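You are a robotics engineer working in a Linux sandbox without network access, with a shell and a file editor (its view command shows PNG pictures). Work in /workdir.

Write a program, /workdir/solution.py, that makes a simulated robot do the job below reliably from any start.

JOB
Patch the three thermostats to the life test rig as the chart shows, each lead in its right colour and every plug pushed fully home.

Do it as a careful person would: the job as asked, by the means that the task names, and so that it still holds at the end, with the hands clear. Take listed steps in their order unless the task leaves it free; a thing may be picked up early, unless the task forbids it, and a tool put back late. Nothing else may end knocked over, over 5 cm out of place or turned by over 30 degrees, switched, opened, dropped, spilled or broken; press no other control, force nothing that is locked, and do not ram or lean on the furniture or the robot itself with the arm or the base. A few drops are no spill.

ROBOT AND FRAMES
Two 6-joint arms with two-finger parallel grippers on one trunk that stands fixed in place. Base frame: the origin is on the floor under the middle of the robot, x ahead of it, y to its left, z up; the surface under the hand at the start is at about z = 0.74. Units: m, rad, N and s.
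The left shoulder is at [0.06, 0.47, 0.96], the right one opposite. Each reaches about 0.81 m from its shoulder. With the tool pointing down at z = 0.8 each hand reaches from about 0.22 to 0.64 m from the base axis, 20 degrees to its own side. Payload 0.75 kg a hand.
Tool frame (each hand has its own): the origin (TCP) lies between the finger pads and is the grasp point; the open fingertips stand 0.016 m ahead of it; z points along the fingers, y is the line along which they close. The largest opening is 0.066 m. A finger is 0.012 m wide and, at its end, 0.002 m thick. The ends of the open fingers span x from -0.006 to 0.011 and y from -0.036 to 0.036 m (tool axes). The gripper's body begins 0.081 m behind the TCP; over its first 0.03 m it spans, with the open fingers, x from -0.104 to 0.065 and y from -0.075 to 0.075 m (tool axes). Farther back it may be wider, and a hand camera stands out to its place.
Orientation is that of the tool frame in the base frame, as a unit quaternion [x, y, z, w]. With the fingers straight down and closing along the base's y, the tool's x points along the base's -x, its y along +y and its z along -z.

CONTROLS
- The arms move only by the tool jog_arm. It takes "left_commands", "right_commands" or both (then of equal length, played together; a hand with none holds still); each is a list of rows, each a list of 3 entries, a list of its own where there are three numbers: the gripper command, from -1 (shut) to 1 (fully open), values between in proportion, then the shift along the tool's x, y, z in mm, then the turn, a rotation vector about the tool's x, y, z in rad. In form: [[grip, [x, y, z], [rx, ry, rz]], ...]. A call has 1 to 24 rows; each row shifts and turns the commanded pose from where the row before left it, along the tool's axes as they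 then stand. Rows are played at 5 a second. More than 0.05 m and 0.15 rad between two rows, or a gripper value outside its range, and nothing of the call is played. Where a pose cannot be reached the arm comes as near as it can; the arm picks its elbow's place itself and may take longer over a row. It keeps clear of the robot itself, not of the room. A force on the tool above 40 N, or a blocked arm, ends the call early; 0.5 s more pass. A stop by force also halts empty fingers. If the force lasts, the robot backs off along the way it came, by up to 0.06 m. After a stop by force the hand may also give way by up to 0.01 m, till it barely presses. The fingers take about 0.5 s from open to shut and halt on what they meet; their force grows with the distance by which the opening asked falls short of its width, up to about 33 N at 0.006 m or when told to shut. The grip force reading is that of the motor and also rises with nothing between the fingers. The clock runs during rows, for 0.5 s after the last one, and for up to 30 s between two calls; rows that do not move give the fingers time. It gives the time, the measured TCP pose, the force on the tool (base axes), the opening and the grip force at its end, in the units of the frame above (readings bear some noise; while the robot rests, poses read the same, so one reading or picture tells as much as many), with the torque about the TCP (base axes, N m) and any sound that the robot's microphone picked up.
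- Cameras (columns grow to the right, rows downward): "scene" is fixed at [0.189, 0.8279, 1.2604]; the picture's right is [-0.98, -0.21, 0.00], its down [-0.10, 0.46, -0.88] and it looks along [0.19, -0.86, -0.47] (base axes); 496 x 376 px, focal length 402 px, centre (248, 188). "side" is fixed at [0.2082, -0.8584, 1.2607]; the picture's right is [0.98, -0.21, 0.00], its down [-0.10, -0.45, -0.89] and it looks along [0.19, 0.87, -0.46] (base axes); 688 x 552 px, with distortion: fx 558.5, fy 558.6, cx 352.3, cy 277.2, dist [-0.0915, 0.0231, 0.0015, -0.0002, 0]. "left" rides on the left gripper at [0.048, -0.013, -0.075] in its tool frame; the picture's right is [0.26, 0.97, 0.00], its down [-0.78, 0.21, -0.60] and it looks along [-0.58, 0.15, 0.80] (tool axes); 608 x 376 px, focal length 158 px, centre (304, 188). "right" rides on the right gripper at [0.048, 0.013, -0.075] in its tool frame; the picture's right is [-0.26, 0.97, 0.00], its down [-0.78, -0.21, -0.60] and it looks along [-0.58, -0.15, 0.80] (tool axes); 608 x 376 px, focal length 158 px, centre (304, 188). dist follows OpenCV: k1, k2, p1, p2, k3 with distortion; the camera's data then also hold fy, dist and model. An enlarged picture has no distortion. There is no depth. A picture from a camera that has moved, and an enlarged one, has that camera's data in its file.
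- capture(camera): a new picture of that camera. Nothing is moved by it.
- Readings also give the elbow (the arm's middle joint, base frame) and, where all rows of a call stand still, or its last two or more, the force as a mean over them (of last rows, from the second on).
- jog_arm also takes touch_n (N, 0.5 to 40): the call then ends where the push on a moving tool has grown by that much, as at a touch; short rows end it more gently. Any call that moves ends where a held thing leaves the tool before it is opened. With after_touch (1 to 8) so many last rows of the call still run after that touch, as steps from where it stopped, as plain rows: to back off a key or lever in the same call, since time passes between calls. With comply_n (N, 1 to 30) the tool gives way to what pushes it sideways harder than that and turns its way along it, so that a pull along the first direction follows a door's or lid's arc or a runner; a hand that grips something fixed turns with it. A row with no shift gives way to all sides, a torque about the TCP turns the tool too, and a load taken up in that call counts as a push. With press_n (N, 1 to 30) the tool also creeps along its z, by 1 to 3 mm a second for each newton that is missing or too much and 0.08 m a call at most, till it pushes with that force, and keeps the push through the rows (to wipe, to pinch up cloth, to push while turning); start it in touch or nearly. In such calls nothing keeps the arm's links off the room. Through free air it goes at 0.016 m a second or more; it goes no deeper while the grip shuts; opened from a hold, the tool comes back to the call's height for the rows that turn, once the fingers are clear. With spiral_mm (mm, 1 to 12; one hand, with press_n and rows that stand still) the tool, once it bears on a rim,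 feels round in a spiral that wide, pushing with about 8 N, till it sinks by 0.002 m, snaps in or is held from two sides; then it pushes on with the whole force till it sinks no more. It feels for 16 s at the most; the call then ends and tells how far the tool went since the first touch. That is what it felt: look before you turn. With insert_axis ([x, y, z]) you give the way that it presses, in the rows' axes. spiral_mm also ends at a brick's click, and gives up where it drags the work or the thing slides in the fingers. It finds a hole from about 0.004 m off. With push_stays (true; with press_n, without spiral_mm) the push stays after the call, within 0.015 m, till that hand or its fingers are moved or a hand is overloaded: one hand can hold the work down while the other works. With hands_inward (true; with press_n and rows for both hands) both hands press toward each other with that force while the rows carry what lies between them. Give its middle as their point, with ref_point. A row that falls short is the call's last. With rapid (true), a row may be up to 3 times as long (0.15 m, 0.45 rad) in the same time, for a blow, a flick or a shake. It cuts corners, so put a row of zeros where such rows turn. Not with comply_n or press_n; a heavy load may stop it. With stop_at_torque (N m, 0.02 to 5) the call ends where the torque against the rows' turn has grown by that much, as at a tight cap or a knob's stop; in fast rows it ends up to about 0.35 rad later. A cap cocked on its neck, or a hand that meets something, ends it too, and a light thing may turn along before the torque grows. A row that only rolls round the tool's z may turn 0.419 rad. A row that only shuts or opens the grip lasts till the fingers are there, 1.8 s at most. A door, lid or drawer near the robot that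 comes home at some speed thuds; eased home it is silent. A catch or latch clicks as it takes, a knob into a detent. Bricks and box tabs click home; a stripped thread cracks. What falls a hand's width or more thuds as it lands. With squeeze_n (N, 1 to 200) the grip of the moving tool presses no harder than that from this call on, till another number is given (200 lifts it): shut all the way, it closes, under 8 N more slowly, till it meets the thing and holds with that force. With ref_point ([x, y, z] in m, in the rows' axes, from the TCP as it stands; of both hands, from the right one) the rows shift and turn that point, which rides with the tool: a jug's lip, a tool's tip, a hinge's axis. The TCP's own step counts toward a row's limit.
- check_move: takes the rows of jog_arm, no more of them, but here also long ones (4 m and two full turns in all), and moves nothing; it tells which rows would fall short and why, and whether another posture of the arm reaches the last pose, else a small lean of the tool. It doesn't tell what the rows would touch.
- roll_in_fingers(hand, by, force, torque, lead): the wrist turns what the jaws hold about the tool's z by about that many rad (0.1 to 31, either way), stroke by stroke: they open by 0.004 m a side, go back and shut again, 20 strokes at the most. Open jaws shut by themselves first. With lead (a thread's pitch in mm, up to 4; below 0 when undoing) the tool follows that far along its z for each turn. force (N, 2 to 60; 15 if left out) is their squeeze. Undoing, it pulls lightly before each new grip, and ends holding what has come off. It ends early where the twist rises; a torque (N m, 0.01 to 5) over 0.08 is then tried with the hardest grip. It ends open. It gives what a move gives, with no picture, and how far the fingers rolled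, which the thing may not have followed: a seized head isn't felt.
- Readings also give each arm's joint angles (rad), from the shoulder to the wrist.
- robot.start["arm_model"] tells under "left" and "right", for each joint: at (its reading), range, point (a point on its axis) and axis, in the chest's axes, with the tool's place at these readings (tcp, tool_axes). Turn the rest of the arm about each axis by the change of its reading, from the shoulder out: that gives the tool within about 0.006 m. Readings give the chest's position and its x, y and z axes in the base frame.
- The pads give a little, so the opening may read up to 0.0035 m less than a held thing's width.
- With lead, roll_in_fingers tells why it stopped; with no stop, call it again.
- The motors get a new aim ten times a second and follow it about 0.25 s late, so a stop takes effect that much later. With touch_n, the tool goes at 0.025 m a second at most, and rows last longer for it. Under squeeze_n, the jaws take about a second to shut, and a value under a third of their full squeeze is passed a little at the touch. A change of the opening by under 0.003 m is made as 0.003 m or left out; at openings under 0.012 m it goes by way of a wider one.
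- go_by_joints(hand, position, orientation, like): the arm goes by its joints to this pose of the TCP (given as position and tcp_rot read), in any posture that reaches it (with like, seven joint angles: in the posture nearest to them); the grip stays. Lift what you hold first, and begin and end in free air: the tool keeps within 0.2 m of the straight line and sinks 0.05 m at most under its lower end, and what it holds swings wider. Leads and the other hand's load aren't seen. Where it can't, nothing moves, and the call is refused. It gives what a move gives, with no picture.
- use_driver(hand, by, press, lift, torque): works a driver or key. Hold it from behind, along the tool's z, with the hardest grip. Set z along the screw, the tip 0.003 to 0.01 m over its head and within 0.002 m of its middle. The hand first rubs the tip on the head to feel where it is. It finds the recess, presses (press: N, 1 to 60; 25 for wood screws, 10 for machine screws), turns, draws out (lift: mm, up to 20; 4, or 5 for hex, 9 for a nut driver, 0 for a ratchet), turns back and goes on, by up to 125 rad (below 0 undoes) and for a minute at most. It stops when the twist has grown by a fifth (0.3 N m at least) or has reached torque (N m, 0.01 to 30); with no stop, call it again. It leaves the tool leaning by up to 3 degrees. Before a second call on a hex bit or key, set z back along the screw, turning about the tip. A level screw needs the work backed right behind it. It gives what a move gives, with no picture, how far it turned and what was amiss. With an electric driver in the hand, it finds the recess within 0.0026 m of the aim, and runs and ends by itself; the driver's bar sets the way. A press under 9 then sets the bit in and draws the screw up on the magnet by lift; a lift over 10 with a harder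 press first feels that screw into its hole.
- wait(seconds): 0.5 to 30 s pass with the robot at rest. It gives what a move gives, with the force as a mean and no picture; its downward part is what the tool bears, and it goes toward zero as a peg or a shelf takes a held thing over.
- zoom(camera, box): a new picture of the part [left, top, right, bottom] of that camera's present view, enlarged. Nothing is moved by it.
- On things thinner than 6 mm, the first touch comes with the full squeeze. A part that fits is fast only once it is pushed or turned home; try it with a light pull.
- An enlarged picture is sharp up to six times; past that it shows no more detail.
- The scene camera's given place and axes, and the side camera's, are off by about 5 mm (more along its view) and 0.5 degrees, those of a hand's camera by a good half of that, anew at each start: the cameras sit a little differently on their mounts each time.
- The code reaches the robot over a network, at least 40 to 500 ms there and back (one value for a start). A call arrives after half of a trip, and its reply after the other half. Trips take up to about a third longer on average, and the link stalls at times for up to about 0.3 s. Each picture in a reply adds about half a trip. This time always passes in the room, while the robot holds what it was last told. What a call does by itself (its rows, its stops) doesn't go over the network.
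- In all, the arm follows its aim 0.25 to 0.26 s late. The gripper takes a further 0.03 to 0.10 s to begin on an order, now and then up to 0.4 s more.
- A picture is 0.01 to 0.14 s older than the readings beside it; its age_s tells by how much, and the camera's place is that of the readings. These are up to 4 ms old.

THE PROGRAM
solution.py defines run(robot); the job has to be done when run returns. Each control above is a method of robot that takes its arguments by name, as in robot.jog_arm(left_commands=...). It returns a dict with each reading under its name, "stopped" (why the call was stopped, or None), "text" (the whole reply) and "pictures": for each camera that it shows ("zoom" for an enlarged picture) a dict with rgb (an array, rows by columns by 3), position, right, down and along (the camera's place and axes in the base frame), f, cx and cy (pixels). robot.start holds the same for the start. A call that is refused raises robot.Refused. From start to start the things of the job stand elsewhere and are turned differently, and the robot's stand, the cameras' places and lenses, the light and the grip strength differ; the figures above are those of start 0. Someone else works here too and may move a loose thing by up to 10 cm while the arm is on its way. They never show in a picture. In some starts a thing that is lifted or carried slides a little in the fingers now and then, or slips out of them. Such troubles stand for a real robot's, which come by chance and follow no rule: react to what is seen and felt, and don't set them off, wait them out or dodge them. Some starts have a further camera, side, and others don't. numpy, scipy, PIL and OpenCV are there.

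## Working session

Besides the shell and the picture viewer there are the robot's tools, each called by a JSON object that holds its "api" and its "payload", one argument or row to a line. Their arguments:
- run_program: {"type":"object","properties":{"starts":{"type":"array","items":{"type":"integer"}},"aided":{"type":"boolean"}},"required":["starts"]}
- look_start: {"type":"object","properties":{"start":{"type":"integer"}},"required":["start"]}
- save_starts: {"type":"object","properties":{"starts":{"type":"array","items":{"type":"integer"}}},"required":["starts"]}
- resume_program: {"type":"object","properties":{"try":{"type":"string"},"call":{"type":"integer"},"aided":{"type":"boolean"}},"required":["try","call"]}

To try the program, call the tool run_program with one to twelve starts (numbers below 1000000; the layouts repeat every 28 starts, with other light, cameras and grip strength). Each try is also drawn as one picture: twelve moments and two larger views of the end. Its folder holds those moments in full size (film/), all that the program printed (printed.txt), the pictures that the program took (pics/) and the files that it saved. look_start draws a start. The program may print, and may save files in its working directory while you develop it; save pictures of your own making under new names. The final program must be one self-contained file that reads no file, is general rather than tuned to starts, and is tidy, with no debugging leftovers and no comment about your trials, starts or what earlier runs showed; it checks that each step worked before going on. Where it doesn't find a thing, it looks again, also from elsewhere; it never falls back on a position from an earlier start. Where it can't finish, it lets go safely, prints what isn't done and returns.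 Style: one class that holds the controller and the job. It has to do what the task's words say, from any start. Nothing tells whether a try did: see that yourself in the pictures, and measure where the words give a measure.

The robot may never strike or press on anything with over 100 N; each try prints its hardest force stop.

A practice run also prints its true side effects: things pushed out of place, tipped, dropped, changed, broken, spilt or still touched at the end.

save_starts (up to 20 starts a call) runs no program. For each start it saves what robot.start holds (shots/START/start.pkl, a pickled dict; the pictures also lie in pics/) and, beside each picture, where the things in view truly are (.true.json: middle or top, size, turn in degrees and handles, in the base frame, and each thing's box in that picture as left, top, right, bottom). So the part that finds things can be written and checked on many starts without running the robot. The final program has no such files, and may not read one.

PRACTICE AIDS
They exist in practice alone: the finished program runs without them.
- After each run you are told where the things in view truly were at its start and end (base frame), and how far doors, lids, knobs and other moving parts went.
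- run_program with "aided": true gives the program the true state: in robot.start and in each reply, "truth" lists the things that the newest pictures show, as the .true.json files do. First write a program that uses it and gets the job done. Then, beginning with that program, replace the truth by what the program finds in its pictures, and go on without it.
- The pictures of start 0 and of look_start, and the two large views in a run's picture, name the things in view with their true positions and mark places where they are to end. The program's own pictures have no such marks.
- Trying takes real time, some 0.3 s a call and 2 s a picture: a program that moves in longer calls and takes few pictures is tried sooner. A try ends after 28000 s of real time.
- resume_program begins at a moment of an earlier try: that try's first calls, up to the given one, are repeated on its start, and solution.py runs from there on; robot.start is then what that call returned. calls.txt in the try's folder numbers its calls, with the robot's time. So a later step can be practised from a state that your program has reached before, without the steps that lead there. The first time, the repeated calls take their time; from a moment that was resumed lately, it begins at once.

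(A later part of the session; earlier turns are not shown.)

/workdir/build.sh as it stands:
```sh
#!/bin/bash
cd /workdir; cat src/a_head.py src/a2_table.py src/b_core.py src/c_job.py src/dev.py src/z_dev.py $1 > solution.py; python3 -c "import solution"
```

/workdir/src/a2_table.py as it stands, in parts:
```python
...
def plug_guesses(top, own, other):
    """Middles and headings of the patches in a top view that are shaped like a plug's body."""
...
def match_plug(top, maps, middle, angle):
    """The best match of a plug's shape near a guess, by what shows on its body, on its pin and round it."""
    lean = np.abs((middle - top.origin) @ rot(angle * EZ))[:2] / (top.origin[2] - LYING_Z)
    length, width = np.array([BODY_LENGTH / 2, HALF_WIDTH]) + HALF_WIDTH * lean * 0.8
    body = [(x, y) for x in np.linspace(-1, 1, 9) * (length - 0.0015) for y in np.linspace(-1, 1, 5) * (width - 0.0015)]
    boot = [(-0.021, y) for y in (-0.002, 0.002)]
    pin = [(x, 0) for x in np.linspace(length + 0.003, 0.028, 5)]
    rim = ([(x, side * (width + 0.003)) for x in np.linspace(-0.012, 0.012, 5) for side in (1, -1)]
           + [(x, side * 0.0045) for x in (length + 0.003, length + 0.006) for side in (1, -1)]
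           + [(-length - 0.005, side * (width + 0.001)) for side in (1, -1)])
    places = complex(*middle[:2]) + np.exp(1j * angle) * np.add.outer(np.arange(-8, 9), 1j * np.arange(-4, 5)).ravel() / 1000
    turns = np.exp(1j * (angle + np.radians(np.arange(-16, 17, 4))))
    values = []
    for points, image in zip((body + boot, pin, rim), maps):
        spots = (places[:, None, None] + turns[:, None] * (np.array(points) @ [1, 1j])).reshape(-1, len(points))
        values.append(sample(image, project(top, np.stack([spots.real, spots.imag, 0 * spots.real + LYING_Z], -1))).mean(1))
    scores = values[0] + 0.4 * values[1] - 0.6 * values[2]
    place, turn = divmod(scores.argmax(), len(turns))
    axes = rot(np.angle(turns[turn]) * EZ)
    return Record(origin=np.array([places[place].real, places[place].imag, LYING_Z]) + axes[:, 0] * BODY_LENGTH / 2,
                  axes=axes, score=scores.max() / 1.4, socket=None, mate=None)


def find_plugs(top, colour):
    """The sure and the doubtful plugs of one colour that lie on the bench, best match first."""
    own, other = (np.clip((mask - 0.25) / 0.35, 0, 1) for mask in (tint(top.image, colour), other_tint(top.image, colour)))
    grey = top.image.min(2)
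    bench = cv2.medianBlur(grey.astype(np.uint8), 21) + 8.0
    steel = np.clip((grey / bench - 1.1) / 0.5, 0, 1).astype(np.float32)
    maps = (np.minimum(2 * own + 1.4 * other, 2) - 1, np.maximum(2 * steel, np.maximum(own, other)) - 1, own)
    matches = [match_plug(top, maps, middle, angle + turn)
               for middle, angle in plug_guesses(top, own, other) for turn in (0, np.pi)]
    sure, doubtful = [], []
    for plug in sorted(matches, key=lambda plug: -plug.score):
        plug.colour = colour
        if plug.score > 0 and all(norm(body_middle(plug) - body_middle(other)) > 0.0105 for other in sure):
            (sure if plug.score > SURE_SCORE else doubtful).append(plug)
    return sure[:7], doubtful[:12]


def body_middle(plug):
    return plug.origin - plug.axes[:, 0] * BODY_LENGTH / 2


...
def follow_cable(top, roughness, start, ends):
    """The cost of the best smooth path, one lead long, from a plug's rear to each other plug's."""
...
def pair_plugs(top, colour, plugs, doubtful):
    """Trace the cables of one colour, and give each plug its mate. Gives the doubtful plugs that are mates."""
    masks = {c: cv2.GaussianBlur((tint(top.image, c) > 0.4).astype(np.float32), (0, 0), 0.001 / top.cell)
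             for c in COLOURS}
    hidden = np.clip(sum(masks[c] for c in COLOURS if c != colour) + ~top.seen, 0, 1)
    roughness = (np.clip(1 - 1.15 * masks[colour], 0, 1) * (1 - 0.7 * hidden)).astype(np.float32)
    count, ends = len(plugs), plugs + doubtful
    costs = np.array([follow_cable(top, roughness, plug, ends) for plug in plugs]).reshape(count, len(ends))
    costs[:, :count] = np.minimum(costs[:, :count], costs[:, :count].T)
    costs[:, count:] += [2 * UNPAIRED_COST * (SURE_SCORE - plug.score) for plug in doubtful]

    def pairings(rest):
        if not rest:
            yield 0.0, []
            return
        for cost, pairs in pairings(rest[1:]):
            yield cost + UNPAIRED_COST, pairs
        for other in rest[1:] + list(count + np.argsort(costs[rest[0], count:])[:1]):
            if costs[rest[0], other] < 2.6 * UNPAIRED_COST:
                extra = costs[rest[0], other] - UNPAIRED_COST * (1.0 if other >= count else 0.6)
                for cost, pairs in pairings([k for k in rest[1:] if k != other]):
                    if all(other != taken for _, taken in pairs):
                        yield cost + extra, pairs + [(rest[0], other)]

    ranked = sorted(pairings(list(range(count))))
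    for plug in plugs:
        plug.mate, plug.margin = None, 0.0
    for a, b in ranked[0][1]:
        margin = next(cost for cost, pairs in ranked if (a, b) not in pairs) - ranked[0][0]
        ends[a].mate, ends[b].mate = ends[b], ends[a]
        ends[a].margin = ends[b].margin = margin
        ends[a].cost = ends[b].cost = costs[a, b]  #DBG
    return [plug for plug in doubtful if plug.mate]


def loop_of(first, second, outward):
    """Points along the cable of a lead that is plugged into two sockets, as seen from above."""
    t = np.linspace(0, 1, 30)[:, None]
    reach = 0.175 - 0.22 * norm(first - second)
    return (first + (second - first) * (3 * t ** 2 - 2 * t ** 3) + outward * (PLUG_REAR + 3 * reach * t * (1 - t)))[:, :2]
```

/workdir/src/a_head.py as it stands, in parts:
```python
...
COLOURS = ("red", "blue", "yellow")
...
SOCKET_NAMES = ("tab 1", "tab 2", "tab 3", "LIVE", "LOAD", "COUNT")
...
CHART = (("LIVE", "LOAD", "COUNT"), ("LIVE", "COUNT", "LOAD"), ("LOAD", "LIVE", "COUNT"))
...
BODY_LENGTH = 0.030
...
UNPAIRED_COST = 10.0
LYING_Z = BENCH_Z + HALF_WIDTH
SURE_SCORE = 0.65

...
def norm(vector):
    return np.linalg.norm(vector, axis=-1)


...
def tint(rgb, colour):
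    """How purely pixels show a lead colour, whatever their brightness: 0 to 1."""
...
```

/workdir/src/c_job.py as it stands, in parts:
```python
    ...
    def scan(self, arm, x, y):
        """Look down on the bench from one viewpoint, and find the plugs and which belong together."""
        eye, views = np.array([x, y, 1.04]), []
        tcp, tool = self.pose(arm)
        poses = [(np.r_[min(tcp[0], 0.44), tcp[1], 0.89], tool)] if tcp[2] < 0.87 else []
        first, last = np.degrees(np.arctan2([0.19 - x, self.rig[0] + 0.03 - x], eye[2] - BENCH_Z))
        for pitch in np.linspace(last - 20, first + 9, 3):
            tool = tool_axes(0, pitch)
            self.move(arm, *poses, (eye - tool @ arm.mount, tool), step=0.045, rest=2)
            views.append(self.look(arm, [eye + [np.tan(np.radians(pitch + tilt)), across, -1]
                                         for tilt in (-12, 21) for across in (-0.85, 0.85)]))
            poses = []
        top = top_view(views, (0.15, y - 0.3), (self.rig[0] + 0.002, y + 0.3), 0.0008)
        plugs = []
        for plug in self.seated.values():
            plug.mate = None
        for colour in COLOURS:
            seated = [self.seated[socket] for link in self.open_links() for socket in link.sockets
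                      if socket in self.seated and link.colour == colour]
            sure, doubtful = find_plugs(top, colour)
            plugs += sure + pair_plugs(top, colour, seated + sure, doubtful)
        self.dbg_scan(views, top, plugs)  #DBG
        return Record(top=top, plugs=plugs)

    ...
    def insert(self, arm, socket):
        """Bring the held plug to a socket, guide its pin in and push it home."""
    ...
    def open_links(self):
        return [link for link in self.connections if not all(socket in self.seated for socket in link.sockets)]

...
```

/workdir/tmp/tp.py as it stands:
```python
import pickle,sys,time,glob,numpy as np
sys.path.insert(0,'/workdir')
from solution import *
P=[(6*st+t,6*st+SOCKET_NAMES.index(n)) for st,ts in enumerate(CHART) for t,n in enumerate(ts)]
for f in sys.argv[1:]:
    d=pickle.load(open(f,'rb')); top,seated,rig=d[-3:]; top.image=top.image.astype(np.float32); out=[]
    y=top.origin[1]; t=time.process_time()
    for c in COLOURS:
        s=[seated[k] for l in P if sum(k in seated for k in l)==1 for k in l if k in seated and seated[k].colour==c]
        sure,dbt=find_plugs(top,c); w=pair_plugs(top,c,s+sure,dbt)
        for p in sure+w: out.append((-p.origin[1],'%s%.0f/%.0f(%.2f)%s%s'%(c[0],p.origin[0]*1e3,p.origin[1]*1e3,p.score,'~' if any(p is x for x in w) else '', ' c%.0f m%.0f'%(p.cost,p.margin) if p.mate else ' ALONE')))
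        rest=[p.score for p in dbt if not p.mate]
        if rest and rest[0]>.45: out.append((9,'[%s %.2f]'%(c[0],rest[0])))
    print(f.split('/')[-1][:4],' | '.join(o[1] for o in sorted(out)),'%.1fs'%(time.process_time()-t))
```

```bash
cd /workdir && python3 - <<'E'
T='src/a2_table.py'
s=open(T).read()
s=s.replace('''    grey = top.image.min(2)
''','''    other = cv2.morphologyEx(np.maximum(own, other), cv2.MORPH_CLOSE, np.ones((4, 4))) - own
    grey = top.image.min(2)
''').replace('np.ones((4, 4))','np.ones((5, 5))')
a=s.index('    count, ends = len(plugs)'); b=s.index('def loop_of')
s=s[:a]+'''    count, ends = len(plugs), plugs + doubtful
    costs = np.array([follow_cable(top, roughness, plug, ends) for plug in plugs]).reshape(count, len(ends))
    costs[:, :count] = np.minimum(costs[:, :count], costs[:, :count].T)
    costs[:, count:] += [2 * UNPAIRED_COST * (SURE_SCORE - plug.score) for plug in doubtful]

    def pairings(rest):
        if not rest:
            yield 0.0, []
            return
        for cost, pairs in pairings(rest[1:]):
            yield cost + UNPAIRED_COST, pairs
        for other in rest[1:]:
            if costs[rest[0], other] < 2 * UNPAIRED_COST:
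                for cost, pairs in pairings([k for k in rest[1:] if k != other]):
                    yield cost + costs[rest[0], other], pairs + [(rest[0], other)]

    def join(a, b, margin):
        ends[a].mate, ends[b].mate = ends[b], ends[a]
        ends[a].margin = ends[b].margin = margin
        ends[a].cost = ends[b].cost = costs[a, b]  #DBG

    ranked = sorted(pairings(list(range(count))))
    for a, b in ranked[0][1]:
        join(a, b, next(cost for cost, pairs in ranked if (a, b) not in pairs) - ranked[0][0])
    for a, b in sorted(np.ndindex(costs.shape), key=lambda pair: costs[pair]):
        if b >= count and not ends[a].mate and not ends[b].mate and costs[a, b] < 2 * UNPAIRED_COST:
            join(a, b, 2 * UNPAIRED_COST - costs[a, b])
    return [plug for plug in doubtful if plug.mate]


'''+s[b:]
open(T,'w').write(s)
E
sed -i 's/^        sure,dbt=find_plugs/        for p in s: p.mate=None\n&/' tmp/tp.py; ./build.sh; python3 tmp/tp.py runs/012_start8/d{341,366,404,463,628,746,770}_top.pkl runs/012_start0/d106_top.pkl | cut -c1-330
```

```text
d341 r467/71(0.85) c2 m18 | r464/33(0.87) c2 m18 | b473/-11(0.90) c2 m18 | b474/-49(0.92) c2 m18 | b507/-106(0.96) c3 m17 | b516/-143(0.61)~ c3 m17 | y528/-216(0.96) c2 m18 | y519/-254(0.96) c2 m18 | r528/-334(0.89) c2 m18 | [r 0.49] 1.7s
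d366 r467/70(0.84) c2 m18 | r464/33(0.87) c2 m18 | b473/-11(0.90) c2 m18 | b474/-50(0.91) c2 m18 | b507/-105(0.94) c9 m11 | b511/-145(0.73) c9 m11 | y517/-253(0.96) c5 m15 | y424/-298(0.93) c5 m15 | r518/-319(0.91) c2 m18 | [r 0.56] 1.7s
d404 r467/71(0.86) c2 m18 | r465/34(0.88) c2 m18 | b473/-11(0.90) c2 m18 | b475/-49(0.92) c2 m18 | b508/-106(0.95) c8 m12 | b514/-144(0.87) c8 m12 | y517/-254(0.96) c3 m17 | y426/-300(0.94) c3 m17 | [r 0.63] 1.5s
d463 r468/71(0.88) c2 m18 | r466/34(0.92) c2 m18 | b472/-11(0.93) c2 m18 | b475/-49(0.93) c2 m18 | b508/-106(0.98) c8 m12 | b511/-146(0.76) c8 m12 | y431/-302(0.96) c4 m16 | [r 0.63] | [y 0.49] 1.5s
d628 y432/234(0.94) c2 m18 | y435/196(0.96) c2 m18 | r469/69(0.50)~ c10 m10 | r466/30(0.96) c10 m10 | b508/-109(0.90) c4 m16 | b512/-148(0.86) c4 m16 | y571/-206(0.27)~ c12 m8 | [y 0.46] 1.6s
d746 r469/69(0.59)~ c6 m14 | r466/30(0.97) c6 m14 | b508/-109(0.91) c4 m16 | b512/-148(0.86) c4 m16 | [b 0.48] | [y 0.52] 1.5s
d770 y468/68(0.68) c19 m1 | r469/67(0.71) c4 m16 | r466/29(0.93) c4 m16 | y567/-63(0.47)~ c19 m1 | b508/-109(0.91) c4 m16 | b511/-148(0.84) c4 m16 | [b 0.59] | [y 0.61] 1.6s
d106 r481/383(0.92) c2 m18 | r469/348(0.92) c2 m18 | b418/275(0.93) c2 m18 | b403/241(0.95) c2 m18 | y489/232(0.93) c2 m16 | y440/196(0.86) c2 m16 | y480/109(0.90) c2 m16 | r474/6(0.87) c2 m18 | r458/-29(0.84) c2 m18 1.5s
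```

```bash
cd /workdir && python3 - <<'E'
T='src/a2_table.py'
s=open(T).read()
a=s.index('def find_plugs'); b=s.index('def body_middle')
s=s[:a]+'''def find_plugs(top):
    """The sure and the doubtful plugs that lie on the bench, best match first."""
    grey = top.image.min(2)
    bench = cv2.medianBlur(grey.astype(np.uint8), 21) + 8.0
    steel = np.clip((grey / bench - 1.1) / 0.5, 0, 1).astype(np.float32)
    masks = {colour: np.clip((tint(top.image, colour) - 0.25) / 0.35, 0, 1) for colour in COLOURS}
    coloured = cv2.morphologyEx(np.max(list(masks.values()), 0), cv2.MORPH_CLOSE, np.ones((5, 5)))
    matches = []
    for colour, own in masks.items():
        maps = (0.6 * own + 1.4 * coloured - 1, np.maximum(2 * steel, coloured) - 1, own)
        matches += [Record(colour=colour, socket=None, mate=None, **match_plug(top, maps, middle, angle + turn))
                    for middle, angle in plug_guesses(top, own, coloured - own) for turn in (0, np.pi)]
    sure, doubtful = [], []
    for plug in sorted(matches, key=lambda plug: -plug.score):
        rivals = [other.colour for other in sure if norm(body_middle(plug) - body_middle(other)) < 0.0105]
        if plug.score > 0.1 and plug.colour not in rivals:
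            (sure if plug.score > SURE_SCORE and not rivals else doubtful).append(plug)
    return sure, doubtful


'''+s[b:]
s=s.replace('''    return Record(origin=np.array([places[place].real, places[place].imag, LYING_Z]) + axes[:, 0] * BODY_LENGTH / 2,
                  axes=axes, score=scores.max() / 1.4, socket=None, mate=None)''','''    return dict(origin=np.array([places[place].real, places[place].imag, LYING_Z]) + axes[:, 0] * BODY_LENGTH / 2,
                axes=axes, score=scores.max() / 1.4)''')
s=s.replace('''    masks = {c: cv2.GaussianBlur(''','''    plugs, doubtful = ([plug for plug in group if plug.colour == colour][:most]
                       for group, most in ((plugs, 8), (doubtful, 14)))
    masks = {c: cv2.GaussianBlur(''')
open(T,'w').write(s)
A='src/a_head.py'; s=open(A).read(); open(A,'w').write(s.replace('SURE_SCORE = 0.65','SURE_SCORE = 0.72'))
C='src/c_job.py'; s=open(C).read()
a=s.index('        plugs = []\n        for plug in self.seated'); b=s.index('        self.dbg_scan')
s=s[:a]+'''        for plug in self.seated.values():
            plug.mate = None
        seated = [self.seated[socket] for link in self.open_links() for socket in link.sockets if socket in self.seated]
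        sure, doubtful = find_plugs(top)
        plugs = sure + [plug for colour in COLOURS for plug in pair_plugs(top, colour, seated + sure, doubtful)]
'''+s[b:]
open(C,'w').write(s)
E
cat > tmp/tp.py <<'E'
import pickle,sys,time,glob,numpy as np
sys.path.insert(0,'/workdir')
from solution import *
P=[(6*st+t,6*st+SOCKET_NAMES.index(n)) for st,ts in enumerate(CHART) for t,n in enumerate(ts)]
for f in sys.argv[1:]:
    d=pickle.load(open(f,'rb')); top,seated,rig=d[-3:]; top.image=top.image.astype(np.float32); t=time.process_time()
    s=[seated[k] for l in P if sum(k in seated for k in l)==1 for k in l if k in seated]
    for p in s: p.mate=None
    sure,dbt=find_plugs(top); w=[p for c in COLOURS for p in pair_plugs(top,c,s+sure,dbt)]
    out=[(-p.origin[1],'%s%.0f/%.0f(%.2f)%s%s'%(p.colour[0],p.origin[0]*1e3,p.origin[1]*1e3,p.score,'~' if any(p is x for x in w) else '', ' c%.0f m%.0f'%(p.cost,p.margin) if p.mate else ' ALONE')) for p in sure+w]
    print(f.split('/')[-1][:4],' | '.join(o[1] for o in sorted(out)),'%.1fs'%(time.process_time()-t))
E
./build.sh; python3 tmp/tp.py runs/012_start8/d{341,628,770}_top.pkl runs/012_start0/d106_top.pkl | cut -c1-330; rm -rf runs/00*/pics
```

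```text
d341 r467/71(0.85) c2 m18 | r464/33(0.87) c2 m18 | b473/-11(0.90) c2 m18 | b474/-49(0.92) c2 m18 | b507/-106(0.96) c5 m15 | b516/-143(0.61)~ c5 m15 | y528/-216(0.96) c2 m18 | y519/-254(0.96) c2 m18 | r528/-334(0.89) c2 m18 1.7s
d628 y432/234(0.94) c2 m18 | y435/196(0.96) c2 m18 | r469/69(0.50)~ c11 m9 | r466/30(0.96) c11 m9 | b508/-109(0.90) c4 m16 | b512/-148(0.86) c4 m16 | y571/-206(0.27)~ c13 m7 1.8s
d770 r469/67(0.71)~ c5 m15 | r466/29(0.93) c5 m15 | b508/-109(0.91) c4 m16 | b511/-148(0.84) c4 m16 1.5s
d106 r481/383(0.92) c2 m18 | r469/348(0.92) c2 m18 | b418/275(0.93) c2 m18 | b403/241(0.95) c2 m18 | y489/232(0.93) c2 m16 | y440/196(0.86) c2 m16 | y480/109(0.90) c2 m16 | r474/6(0.87) c2 m18 | r458/-29(0.84) c2 m18 1.7s
```

{"api": "run_program", "payload": {
  "starts": [0,8,2,5,13,17,21,26]
}}

```text
start 0: the program ran to its end; ended at 1077 s after 934 calls; force stops 18, the hardest at 40 N; side effects: none; picture: runs/013_start0/film.png
truly, at the start (base frame, m): red test lead middle [0.367, 0.401, 0.743]; red test plug middle [0.465, 0.383, 0.746], turned -111.0 degrees; red test plug middle [0.452, 0.348, 0.746], turned -111.0 degrees; blue test lead middle [0.304, 0.297, 0.743]; blue test plug middle [0.402, 0.276, 0.746], turned -113.0 degrees; blue test plug middle [0.387, 0.241, 0.746], turned -113.0 degrees; yellow test lead middle [0.381, 0.224, 0.743]; yellow test plug middle [0.478, 0.238, 0.746], turned -123.0 degrees; yellow test plug middle [0.457, 0.206, 0.746], turned -123.0 degrees; red test lead middle [0.358, 0.03, 0.743]; red test plug middle [0.456, 0.009, 0.746], turned -113.0 degrees; red test plug middle [0.441, -0.026, 0.746], turned -113.0 degrees; blue test lead middle [0.306, -0.079, 0.743]; blue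 test plug middle [0.406, -0.068, 0.746], turned -95.0 degrees; blue test plug middle [0.403, -0.106, 0.746], turned -95.0 degrees; yellow test lead middle [0.368, 0.139, 0.743]
truly, at the end (base frame, m): red test lead middle [0.41, 0.285, 0.762]; red test plug middle [0.504, 0.344, 0.776], turned -90.0 degrees; red test plug middle [0.504, 0.228, 0.776], turned -90.0 degrees; blue test lead middle [0.415, 0.231, 0.76]; blue test plug middle [0.504, 0.308, 0.776], turned -90.0 degrees; blue test plug middle [0.504, 0.192, 0.776], turned -90.0 degrees; yellow test lead middle [0.418, 0.205, 0.76]; yellow test plug middle [0.504, 0.272, 0.776], turned -90.0 degrees; yellow test plug middle [0.504, 0.156, 0.776], turned -90.0 degrees; red test lead middle [0.395, 0.069, 0.752]; red test plug middle [0.504, 0.094, 0.776], turned -90.0 degrees; red test plug middle [0.46, -0.023, 0.746], turned -131.0 degrees; blue test lead middle [0.306, -0.079, 0.743]; blue test plug middle [0.406, -0.068, 0.746], turned -95.0 degrees; blue test plug middle [0.403, -0.106, 0.746], turned -95.0 degrees; yellow test lead middle [0.355, 0.108, 0.743]
seated 13 not home 2 miss 24 troubles 6 shifts 1 real 1839 s

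start 8: the program ran to its end; ended at 1271 s after 1011 calls; force stops 18, the hardest at 40 N; side effects: none; picture: runs/013_start8/film.png
truly, at the start (base frame, m): red test lead middle [0.351, 0.362, 0.743]; red test plug middle [0.443, 0.403, 0.746], turned -77.0 degrees; red test plug middle [0.452, 0.366, 0.746], turned -77.0 degrees; blue test lead middle [0.371, 0.253, 0.743]; blue test plug middle [0.455, 0.31, 0.746], turned -67.0 degrees; blue test plug middle [0.469, 0.275, 0.746], turned -66.0 degrees; yellow test lead middle [0.326, 0.2, 0.744]; yellow test plug middle [0.422, 0.231, 0.746], turned -81.0 degrees; yellow test plug middle [0.425, 0.193, 0.746], turned -84.0 degrees; red test lead middle [0.361, 0.029, 0.743]; red test plug middle [0.458, 0.067, 0.746], turned -73.0 degrees; red test plug middle [0.456, 0.029, 0.746], turned -74.0 degrees; blue test lead middle [0.364, -0.027, 0.743]; blue test plug middle [0.462, -0.012, 0.746], turned -91.0 degrees; blue test plug middle [0.463, -0.05, 0.746], turned -93.0 degrees; yellow test lead middle [0.469, 0.219, 0.744]
truly, at the end (base frame, m): red test lead middle [0.46, 0.336, 0.761]; red test plug middle [0.554, 0.394, 0.776], turned -90.0 degrees; red test plug middle [0.554, 0.278, 0.776], turned -90.0 degrees; blue test lead middle [0.458, 0.3, 0.76]; blue test plug middle [0.55, 0.358, 0.777], turned -90.0 degrees; blue test plug middle [0.554, 0.242, 0.776], turned -90.0 degrees; yellow test lead middle [0.459, 0.268, 0.762]; yellow test plug middle [0.554, 0.322, 0.776], turned -90.0 degrees; yellow test plug middle [0.552, 0.206, 0.776], turned -89.0 degrees; red test lead middle [0.47, 0.072, 0.761]; red test plug middle [0.554, 0.144, 0.776], turned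 -89.0 degrees; red test plug middle [0.554, 0.028, 0.776], turned -90.0 degrees; blue test lead middle [0.465, 0.057, 0.76]; blue test plug middle [0.554, 0.072, 0.776], turned -90.0 degrees; blue test plug middle [0.554, -0.008, 0.776], turned -90.0 degrees; yellow test lead middle [0.538, 0.163, 0.776]
seated 16 not home 1 miss 14 troubles 11 shifts 2 real 2200 s

start 2: the program ran to its end; ended at 2179 s after 1862 calls; force stops 11, the hardest at 40 N; side effects: none; picture: runs/013_start2/film.png
truly, at the start (base frame, m): red test lead middle [0.344, 0.317, 0.743]; red test plug middle [0.443, 0.333, 0.746], turned -91.0 degrees; red test plug middle [0.442, 0.295, 0.746], turned -91.0 degrees; blue test lead middle [0.379, 0.228, 0.743]; blue test plug middle [0.479, 0.216, 0.746], turned -108.0 degrees; blue test plug middle [0.467, 0.18, 0.746], turned -108.0 degrees; yellow test lead middle [0.382, 0.096, 0.743]; yellow test plug middle [0.478, 0.126, 0.746], turned -84.0 degrees; yellow test plug middle [0.482, 0.089, 0.746], turned -84.0 degrees; red test lead middle [0.293, -0.054, 0.743]; red test plug middle [0.393, -0.041, 0.746], turned -94.0 degrees; red test plug middle [0.39, -0.079, 0.746], turned -94.0 degrees; blue test lead middle [0.359, -0.1, 0.743]; blue test plug middle [0.462, -0.102, 0.746], turned -114.0 degrees; blue test plug middle [0.447, -0.136, 0.746], turned -114.0 degrees; yellow test lead middle [0.306, 0.056, 0.743]
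truly, at the end (base frame, m): red test lead middle [0.411, 0.236, 0.761]; red test plug middle [0.504, 0.294, 0.776], turned -90.0 degrees; red test plug middle [0.504, 0.178, 0.776], turned -90.0 degrees; blue test lead middle [0.41, 0.2, 0.759]; blue test plug middle [0.504, 0.258, 0.776], turned -90.0 degrees; blue test plug middle [0.502, 0.142, 0.776], turned -90.0 degrees; yellow test lead middle [0.411, 0.164, 0.759]; yellow test plug middle [0.504, 0.222, 0.776], turned -90.0 degrees; yellow test plug middle [0.504, 0.106, 0.776], turned -90.0 degrees; red test lead middle [0.293, -0.053, 0.743]; red test plug middle [0.393, -0.041, 0.746], turned -94.0 degrees; red test plug middle [0.39, -0.079, 0.746], turned -94.0 degrees; blue test lead middle [0.393, -0.056, 0.758]; blue test plug middle [0.504, -0.028, 0.776], turned -90.0 degrees; blue test plug middle [0.454, -0.141, 0.747], turned -138.0 degrees; yellow test lead middle [0.305, 0.051, 0.743]
seated 8 not home 0 miss 99 troubles 17 shifts 1 real 3959 s

start 5: the program crashed; ended at 761 s after 639 calls; force stops 17, the hardest at 40 N; side effects: none; picture: runs/013_start5/film.png
truly, at the start (base frame, m): red test lead middle [0.33, 0.315, 0.743]; red test plug middle [0.43, 0.308, 0.746], turned -105.0 degrees; red test plug middle [0.42, 0.271, 0.746], turned -105.0 degrees; blue test lead middle [0.394, 0.207, 0.743]; blue test plug middle [0.495, 0.208, 0.746], turned -101.0 degrees; blue test plug middle [0.488, 0.17, 0.746], turned -101.0 degrees; yellow test lead middle [0.39, 0.091, 0.743]; yellow test plug middle [0.485, 0.121, 0.746], turned -82.0 degrees; yellow test plug middle [0.491, 0.083, 0.746], turned -83.0 degrees; red test lead middle [0.43, -0.065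, 0.743]; red test plug middle [0.528, -0.045, 0.746], turned -89.0 degrees; red test plug middle [0.529, -0.083, 0.746], turned -89.0 degrees; blue test lead middle [0.363, -0.179, 0.743]; blue test plug middle [0.446, -0.122, 0.746], turned -66.0 degrees; blue test plug middle [0.461, -0.157, 0.746], turned -66.0 degrees; yellow test lead middle [0.389, 0.034, 0.743]
truly, at the end (base frame, m): red test lead middle [0.459, 0.235, 0.762]; red test plug middle [0.551, 0.294, 0.776], turned -90.0 degrees; red test plug middle [0.554, 0.178, 0.776], turned -90.0 degrees; blue test lead middle [0.459, 0.199, 0.759]; blue test plug middle [0.551, 0.258, 0.776], turned -90.0 degrees; blue test plug middle [0.554, 0.142, 0.776], turned -90.0 degrees; yellow test lead middle [0.46, 0.164, 0.761]; yellow test plug middle [0.554, 0.222, 0.776], turned -90.0 degrees; yellow test plug middle [0.554, 0.106, 0.776], turned -90.0 degrees; red test lead middle [0.428, -0.068, 0.743]; red test plug middle [0.524, -0.043, 0.746], turned -88.0 degrees; red test plug middle [0.529, -0.083, 0.746], turned -89.0 degrees; blue test lead middle [0.363, -0.179, 0.743]; blue test plug middle [0.446, -0.122, 0.746], turned -66.0 degrees; blue test plug middle [0.461, -0.157, 0.746], turned -66.0 degrees; yellow test lead middle [0.389, 0.034, 0.743]
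seated 12 not home 2 miss 2 troubles 4 shifts 2 real 1256 s
Traceback (most recent call last):
  File "solution.py", line 1201, in run
    try: P.do_job()
         ~~~~~~~~^^
  File "solution.py", line 1124, in do_job
    self.patch_station(station)
    ~~~~~~~~~~~~~~~~~~^^^^^^^^^
  File "solution.py", line 1099, in patch_station
    hand = hand if SIDE[hand] * y > -0.06 else HANDS[y < 0]
                                               ~~~~~^^^^^^^
TypeError: tuple indices must be integers or slices, not numpy.bool

start 13: the program ran to its end; ended at 1466 s after 923 calls; force stops 14, the hardest at 40 N; side effects: none; picture: runs/013_start13/film.png
truly, at the start (base frame, m): red test lead middle [0.284, 0.312, 0.743]; red test plug middle [0.382, 0.293, 0.746], turned -112.0 degrees; red test plug middle [0.368, 0.258, 0.746], turned -112.0 degrees; blue test lead middle [0.362, 0.219, 0.743]; blue test plug middle [0.461, 0.233, 0.746], turned -93.0 degrees; blue test plug middle [0.459, 0.195, 0.746], turned -93.0 degrees; yellow test lead middle [0.35, 0.119, 0.743]; yellow test plug middle [0.448, 0.136, 0.746], turned -91.0 degrees; yellow test plug middle [0.448, 0.098, 0.746], turned -91.0 degrees; red test lead middle [0.284, -0.032, 0.743]; red test plug middle [0.384, -0.024, 0.746], turned -96.0 degrees; red test plug middle [0.379, -0.061, 0.746], turned -96.0 degrees; blue test lead middle [0.338, -0.081, 0.744]; blue test plug middle [0.436, -0.103, 0.746], turned -114.0 degrees; blue test plug middle [0.421, -0.138, 0.746], turned -114.0 degrees; yellow test lead middle [0.381, 0.014, 0.743]
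truly, at the end (base frame, m): red test lead middle [0.41, 0.236, 0.761]; red test plug middle [0.504, 0.294, 0.776], turned -90.0 degrees; red test plug middle [0.504, 0.178, 0.776], turned -90.0 degrees; blue test lead middle [0.409, 0.206, 0.758]; blue test plug middle [0.504, 0.258, 0.776], turned -90.0 degrees; blue test plug middle [0.5, 0.142, 0.776], turned -91.0 degrees; yellow test lead middle [0.41, 0.163, 0.762]; yellow test plug middle [0.502, 0.222, 0.776], turned -90.0 degrees; yellow test plug middle [0.504, 0.106, 0.776], turned -89.0 degrees; red test lead middle [0.417, -0.038, 0.766]; red test plug middle [0.504, 0.044, 0.776], turned -90.0 degrees; red test plug middle [0.504, -0.072, 0.776], turned -90.0 degrees; blue test lead middle [0.419, -0.093, 0.777]; blue test plug middle [0.504, -0.028, 0.776], turned -90.0 degrees; blue test plug middle [0.504, -0.108, 0.776], turned -90.0 degrees; yellow test lead middle [0.415, -0.068, 0.759]
seated 15 not home 2 miss 13 troubles 11 shifts 5 real 2544 s

start 17: the program crashed; ended at 1112 s after 926 calls; force stops 25, the hardest at 40 N; side effects: none; picture: runs/013_start17/film.png
truly, at the start (base frame, m): red test lead middle [0.362, 0.418, 0.743]; red test plug middle [0.456, 0.384, 0.746], turned -120.0 degrees; red test plug middle [0.437, 0.351, 0.746], turned -120.0 degrees; blue test lead middle [0.27, 0.239, 0.743]; blue test plug middle [0.366, 0.269, 0.746], turned -83.0 degrees; blue test plug middle [0.37, 0.231, 0.746], turned -83.0 degrees; yellow test lead middle [0.298, 0.133, 0.744]; yellow test plug middle [0.388, 0.18, 0.746], turned -70.0 degrees; yellow test plug middle [0.396, 0.147, 0.746], turned -73.0 degrees; red test lead middle [0.317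, -0.013, 0.743]; red test plug middle [0.415, 0.01, 0.746], turned -88.0 degrees; red test plug middle [0.416, -0.028, 0.746], turned -88.0 degrees; blue test lead middle [0.304, -0.119, 0.743]; blue test plug middle [0.391, -0.067, 0.746], turned -70.0 degrees; blue test plug middle [0.404, -0.103, 0.746], turned -70.0 degrees; yellow test lead middle [0.352, 0.089, 0.743]
truly, at the end (base frame, m): red test lead middle [0.41, 0.286, 0.761]; red test plug middle [0.504, 0.344, 0.776], turned -90.0 degrees; red test plug middle [0.504, 0.228, 0.776], turned -90.0 degrees; blue test lead middle [0.41, 0.251, 0.76]; blue test plug middle [0.504, 0.308, 0.776], turned -90.0 degrees; blue test plug middle [0.504, 0.192, 0.776], turned -90.0 degrees; yellow test lead middle [0.41, 0.214, 0.762]; yellow test plug middle [0.504, 0.272, 0.776], turned -90.0 degrees; yellow test plug middle [0.504, 0.156, 0.776], turned -90.0 degrees; red test lead middle [0.412, 0.031, 0.76]; red test plug middle [0.504, 0.094, 0.776], turned -90.0 degrees; red test plug middle [0.504, -0.022, 0.776], turned -90.0 degrees; blue test lead middle [0.31, -0.119, 0.743]; blue test plug middle [0.392, -0.066, 0.746], turned -71.0 degrees; blue test plug middle [0.414, -0.107, 0.746], turned -77.0 degrees; yellow test lead middle [0.419, 0.0, 0.769]
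seated 16 not home 3 miss 20 troubles 3 shifts 0 real 1974 s
Traceback (most recent call last):
  File "solution.py", line 1201, in run
    try: P.do_job()
         ~~~~~~~~^^
  File "solution.py", line 1124, in do_job
    self.patch_station(station)
    ~~~~~~~~~~~~~~~~~~^^^^^^^^^
  File "solution.py", line 1099, in patch_station
    hand = hand if SIDE[hand] * y > -0.06 else HANDS[y < 0]
                                               ~~~~~^^^^^^^
TypeError: tuple indices must be integers or slices, not numpy.bool

start 21: the program crashed; ended at 701 s after 615 calls; force stops 14, the hardest at 40 N; side effects: none; picture: runs/013_start21/film.png
truly, at the start (base frame, m): red test lead middle [0.406, 0.254, 0.743]; red test plug middle [0.506, 0.255, 0.746], turned -100.0 degrees; red test plug middle [0.499, 0.217, 0.746], turned -100.0 degrees; blue test lead middle [0.386, 0.164, 0.743]; blue test plug middle [0.485, 0.181, 0.746], turned -91.0 degrees; blue test plug middle [0.484, 0.143, 0.746], turned -91.0 degrees; yellow test lead middle [0.321, 0.055, 0.743]; yellow test plug middle [0.418, 0.082, 0.746], turned -86.0 degrees; yellow test plug middle [0.421, 0.044, 0.746], turned -86.0 degrees; red test lead middle [0.397, -0.078, 0.743]; red test plug middle [0.499, -0.08, 0.746], turned -101.0 degrees; red test plug middle [0.488, -0.116, 0.746], turned -103.0 degrees; blue test lead middle [0.356, -0.169, 0.744]; blue test plug middle [0.457, -0.154, 0.746], turned -94.0 degrees; blue test plug middle [0.453, -0.192, 0.746], turned -90.0 degrees; yellow test lead middle [0.44, -0.007, 0.743]
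truly, at the end (base frame, m): red test lead middle [0.462, 0.172, 0.762]; red test plug middle [0.553, 0.244, 0.776], turned -90.0 degrees; red test plug middle [0.554, 0.128, 0.776], turned -90.0 degrees; blue test lead middle [0.461, 0.155, 0.76]; blue test plug middle [0.554, 0.208, 0.776], turned -90.0 degrees; blue test plug middle [0.554, 0.092, 0.776], turned -90.0 degrees; yellow test lead middle [0.46, 0.113, 0.763]; yellow test plug middle [0.554, 0.172, 0.776], turned -90.0 degrees; yellow test plug middle [0.554, 0.056, 0.776], turned -91.0 degrees; red test lead middle [0.397, -0.078, 0.743]; red test plug middle [0.499, -0.08, 0.746], turned -101.0 degrees; red test plug middle [0.488, -0.116, 0.746], turned -103.0 degrees; blue test lead middle [0.357, -0.18, 0.743]; blue test plug middle [0.457, -0.154, 0.746], turned -92.0 degrees; blue test plug middle [0.453, -0.196, 0.746], turned -79.0 degrees; yellow test lead middle [0.425, 0.032, 0.759]
seated 12 not home 0 miss 3 troubles 5 shifts 1 real 1293 s
Traceback (most recent call last):
  File "solution.py", line 1201, in run
    try: P.do_job()
         ~~~~~~~~^^
  File "solution.py", line 1124, in do_job
    self.patch_station(station)
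    ~~~~~~~~~~~~~~~~~~^^^^^^^^^
  File "solution.py", line 1099, in patch_station
    hand = hand if SIDE[hand] * y > -0.06 else HANDS[y < 0]
                                               ~~~~~^^^^^^^
TypeError: tuple indices must be integers or slices, not numpy.bool

start 26: the program ran to its end; ended at 1256 s after 977 calls; force stops 20, the hardest at 40 N; side effects: none; picture: runs/013_start26/film.png
truly, at the start (base frame, m): red test lead middle [0.343, 0.266, 0.743]; red test plug middle [0.441, 0.288, 0.746], turned -88.0 degrees; red test plug middle [0.442, 0.25, 0.746], turned -88.0 degrees; blue test lead middle [0.439, 0.174, 0.746]; blue test plug middle [0.516, 0.23, 0.746], turned -54.0 degrees; blue test plug middle [0.538, 0.199, 0.746], turned -54.0 degrees; yellow test lead middle [0.354, 0.158, 0.743]; yellow test plug middle [0.453, 0.145, 0.746], turned -109.0 degrees; yellow test plug middle [0.441, 0.109, 0.746], turned -109.0 degrees; red test lead middle [0.374, -0.04, 0.744]; red test plug middle [0.473, -0.039, 0.746], turned -99.0 degrees; red test plug middle [0.469, -0.076, 0.746], turned -101.0 degrees; blue test lead middle [0.4, -0.153, 0.743]; blue test plug middle [0.494, -0.116, 0.746], turned -79.0 degrees; blue test plug middle [0.501, -0.154, 0.746], turned -79.0 degrees; yellow test lead middle [0.348, 0.008, 0.744]
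truly, at the end (base frame, m): red test lead middle [0.461, 0.235, 0.759]; red test plug middle [0.554, 0.294, 0.776], turned -90.0 degrees; red test plug middle [0.554, 0.178, 0.776], turned -90.0 degrees; blue test lead middle [0.433, 0.185, 0.755]; blue test plug middle [0.501, 0.242, 0.746], turned 107.0 degrees; blue test plug middle [0.487, 0.275, 0.747], turned 57.0 degrees; yellow test lead middle [0.461, 0.167, 0.76]; yellow test plug middle [0.554, 0.222, 0.776], turned -90.0 degrees; yellow test plug middle [0.554, 0.106, 0.776], turned -90.0 degrees; red test lead middle [0.483, -0.038, 0.776]; red test plug middle [0.554, 0.044, 0.776], turned 91.0 degrees; red test plug middle [0.553, -0.072, 0.776], turned 90.0 degrees; blue test lead middle [0.47, -0.039, 0.764]; blue test plug middle [0.554, -0.028, 0.776], turned -90.0 degrees; blue test plug middle [0.554, -0.108, 0.776], turned -90.0 degrees; yellow test lead middle [0.468, -0.072, 0.771]
seated 16 not home 1 miss 15 troubles 10 shifts 2 real 2320 s
```

```bash
cd /workdir && cat > tmp/ins.py <<'E'
import sys,re
# compact insertion log
for r in sys.argv[1:]:
    print('#####',r); cur=''
    for l in open(f'/workdir/runs/{r}/log.txt'):
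        l=re.sub(r'\[ +','[',re.sub(' +',' ',l.strip())); w=l.split()
        if '==' in l: print(cur); cur=f'{w[0]} s{w[3]} {w[4][0]} '+re.search(r'(left|right|None)',l).group(1)[0]+' '
        elif ' ring' in l: cur+='\n     R'+' '.join(w[3:6])
        elif ' gap ' in l: v=[float(x) for x in re.search(r'\[(.*?)\]',l).group(1).split()]; cur+=' G(%.1f %.1f %.1f)'%tuple(v)
        elif ' push ' in l:
            v=[float(x) for x in re.search(r'\[(.*?)\]',l).group(1).split()]; f=float(w[2])
            cur+=(' %g:%.1f(%.1f %.1f)'%(f,*v) if f in(0,) or 'SNAP' in l or v[0]<.9 else ' %g:%.1f'%(f,v[0]))+('!' if 'SNAP' in l else '')+('[F]' if 'force on' in l else '[B]' if 'blocked' in l else '')
        elif 'MISS' in l or 'NOT HOME' in l or 'TROUBLE' in l: cur+=' '+' '.join(w[1:8])
        elif 'shoulder' in l: cur+=' sh'+re.search(r'\[(.*?)\]',l).group(0)
    print(cur)
E
python3 tmp/ins.py 013_start0 | cut -c1-260 | head -70
```

```text
##### 013_start0

43 s4 b l 
     R0.06 0.21] 0.81 G(-2.5 0.7 0.5) 0:1.0(-0.4 -0.3) 3:1.3 6:5.2 6:9.3 6:10.1 10:11.1 14:12.0 18:14.9(-0.6 0.2)! 18:16.0 sh[-0.40 -0.70 4.56]
82 s1 b l 
     R0.27 0.20] 0.88 G(-3.5 -0.6 -0.3) 0:1.4(-1.1 -0.5) 3:5.4 3:9.2 3:11.1 3:11.3 7:12.9 7:13.1 11:16.3(0.1 -0.6)! 11:16.8 sh[0.07 -0.04 -0.06]
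121 s5 y l 
146 s5 y l 
     R-0.12 0.01] 0.68 G(-1.6 -0.7 0.3) 0:0.9(0.5 -0.6) 3:4.5 3:5.7 7:9.2 7:10.2 11:11.5 15:12.2 19:15.9(-0.8 0.3)! 19:15.8[F] sh[-0.69 -0.14 5.15]
184 s2 y l 
     R-0.11 0.20] 0.78 G(-2.9 -0.1 0.2) 0:1.8(-0.3 -0.1) 3:4.7 3:5.7 7:9.5 7:10.8 11:11.8 15:13.0 19:12.9[F] 23:16.1(-0.4 -0.3)! 23:16.5[F] sh[-0.56 0.15 0.37]
222 s3 r l 
     R0.00 0.02] 0.74 G(-2.2 1.2 -0.5) 0:0.4(-0.2 -0.4) 3:1.2 6:7.5 6:10.6 6:11.7 10:15.0(0.4 0.5)! 10:16.2 sh[-0.73 -0.70 4.77]
259 s0 r l 
     R0.27 0.03] 0.81 G(-3.2 -0.5 0.3) 0:1.5(0.1 -0.2) 3:2.2 6:7.4 6:11.1 6:12.2 10:12.5 14:16.0(-0.1 0.2)! 14:16.6 sh[-0.37 -0.09 0.40]
298 s16 b r 
     R0.02 0.14] 0.96 G(-3.5 0.9 0.1) 0:1.9(0.3 -0.8) 3:5.2 3:6.5 7:10.3 7:11.6 11:11.6 15:11.7 19:12.1 23:11.6[F] 27:12.3[F] 31:12.8[F] NOT HOME sh[-3.82 -0.30 -0.32]
338 s12 b r 
     R-0.10 0.19] 0.86 G(-4.0 -0.5 -0.6) 0:0.7(0.6 0.0) 3:4.4 3:6.3 3:8.6 3:10.1 7:11.6 11:11.7 15:11.8 19:12.1[F] 23:12.8[F] 27:15.8(-0.3 -0.4)![F] 27:17.4[F] sh[0.09 -0.40 -0.18]
379 s17 y r 
     R-0.04 0.22] 1.00 G(-4.2 0.4 -0.8) 0:1.3(0.7 0.3) 3:4.2 3:5.5 7:8.4 7:10.6 7:10.9 11:11.8 15:12.2 19:11.9[F] 23:12.8[F] 27:13.5[F] 31:14.3[F] NOT HOME sh[-3.34 -0.57 0.07]
419 s14 y r 
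     R0.10 -0.04] 0.85 G(-3.1 -1.3 0.6) 0:1.9(0.1 0.0) 3:4.6 3:6.1 7:9.4 7:11.1 7:11.5 11:12.6 15:12.9 19:14.2 23:15.3(-0.1 0.1)![F] 23:16.9 sh[0.35 -0.57 -0.22]
458 s13 r r 
     R-0.09 -0.32] 0.76 G(-2.5 -0.6 -0.3) 0:0.7(-0.1 -0.1) 3:1.2 6:1.4 9:6.7 9:10.2 9:10.9 13:11.3 17:12.0 21:15.1(1.6 0.7)! 21:15.8[F] sh[-0.88 0.14 0.72]
497 s15 r r 
     R-0.12 0.06] 0.85 G(-3.2 -1.1 -0.5) 0:1.5(0.1 -0.2) 3:4.6 3:7.6 3:9.4 3:10.2 7:11.6 11:13.6 11:16.2(0.2 -0.1)! 11:16.2 sh[-1.13 -0.10 4.67]
535 s6 r l 
     R0.04 -0.04] 0.83 G(-2.9 0.2 1.8) 0:0.7(-1.0 1.2) 3:4.4 3:5.3 7:8.8 7:10.5 7:11.1 11:11.9 15:12.5 19:12.9[F] 23:16.8(-0.6 0.1)! 23:16.9[F] sh[0.09 -0.12 0.26]
576 s9 r l 
     R0.19 0.07] 0.74 G(-2.8 -1.3 3.1) 0:1.0(-1.7 1.4) 3:1.4 6:1.1 9:1.1 12:1.2 MISS
     R-0.02 -0.12] 0.65 G(-2.5 -0.1 2.7) 0:1.2(-0.9 1.8) 3:1.4 6:1.4 9:1.4 12:1.1 MISS
     R0.13 0.17] 0.72 G(-2.8 0.2 2.6) 0:1.1(-1.4 1.5) 3:1.2 6:1.2 9:1.3 12:1.2 MISS
     R-0.43 -0.16] 0.76 G(-2.7 0.2 2.9) 0:1.0(-0.7 2.6) 3:1.0 6:1.0 9:1.3 12:1.3 MISS
     R0.16 0.18] 0.89 G(-2.5 0.9 3.1) 0:1.3(-1.2 2.4) 3:1.3 6:1.3 9:1.3 12:1.3 MISS
     R0.04 -0.06] 0.78 G(-2.8 -0.2 2.9) 0:1.1(-1.2 1.9) 3:1.1 6:1.1 9:1.1 12:1.2 MISS TROUBLE the pin does not find the
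667 s9 r l 
     R0.01 0.09] 0.78 G(-2.9 -0.0 2.1) 0:1.1(-0.5 1.5) 3:1.1 6:1.1 9:1.3 12:1.4 MISS
     R0.03 0.06] 0.78 G(-2.3 0.9 3.4) 0:1.2(-1.6 2.2) 3:1.2 6:1.2 9:1.3 12:1.3 MISS
     R0.13 -0.00] 0.82 G(-2.4 -0.7 2.1) 0:1.1(-1.5 1.1) 3:1.1 6:1.1 9:1.1 12:1.1 MISS
     R-0.01 0.21] 0.88 G(-1.6 0.6 3.0) 0:1.3(-1.1 2.1) 3:1.2 6:1.3 9:1.4 12:1.5 MISS
     R-0.06 -0.44] 0.83 G(-1.6 -0.1 4.2) 0:1.1(-0.8 1.9) 3:1.3 6:1.3 9:1.3 12:1.3 MISS
     R-0.14 0.22] 0.89 G(-1.3 -0.2 4.2) 0:1.1(-1.4 2.4) 3:1.1 6:1.1 9:1.1 12:1.2 MISS TROUBLE the pin does not find the TROUBLE the left arm cannot reach [0.37
757 s9 r l 
     R-0.03 0.10] 0.76 G(-3.4 -0.6 2.4) 0:0.9(-1.3 1.8) 3:1.0 6:1.0 9:1.0 12:1.2 MISS
     R0.02 -0.06] 0.72 G(-1.9 0.4 3.3) 0:0.9(-1.6 2.0) 3:0.9 6:0.9 9:1.0 12:1.1 MISS
     R0.06 0.37] 0.74 G(-2.5 0.3 3.4) 0:1.0(-0.9 1.8) 3:1.0 6:1.1 9:1.1 12:1.1 MISS
     R-0.19 -0.26] 0.75 G(-2.1 0.1 3.2) 0:1.0(-1.4 1.4) 3:0.9 6:1.0 9:1.0 12:1.4 MISS
     R0.24 -0.10] 0.71 G(-2.0 -0.2 2.5) 0:0.8(-1.0 1.6) 3:1.0 6:1.1 9:1.1 12:1.1 MISS
     R-0.03 -0.03] 0.75 G(-1.9 0.6 3.5) 0:1.1(-1.1 2.1) 3:1.0 6:1.0 9:1.2 12:1.1 MISS TROUBLE the pin does not find the
847 s9 r l 
     R0.11 0.25] 0.76 G(-2.2 -0.1 2.5) 0:1.2(-1.1 0.9) 3:1.2 6:1.2 9:1.2 12:1.2 MISS
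     R-0.10 -0.14] 0.75 G(-2.4 -0.5 3.0) 0:1.1(-1.4 1.3) 3:1.1 6:1.0 9:1.0 12:1.0 MISS
     R-0.10 -0.11] 0.81 G(-2.0 -0.1 3.2) 0:1.1(-0.9 1.9) 3:1.1 6:1.1 9:1.1 12:1.0 MISS
     R0.23 0.24] 0.72 G(-2.1 -0.2 2.2) 0:1.1(-1.3 1.5) 3:1.1 6:1.1 9:1.1 12:1.4 MISS
     R-0.05 0.09] 0.72 G(-1.9 0.2 3.2) 0:1.1(-1.6 1.7) 3:1.1 6:1.3 9:1.3 12:1.3 MISS
     R0.07 -0.04] 0.68 G(-2.2 0.2 3.4) 0:0.8(-0.8 1.9) 3:1.1 6:1.1 9:1.0 12:1.0 MISS TROUBLE the pin does not find the TROUBLE the left arm cannot reach [0.37
```

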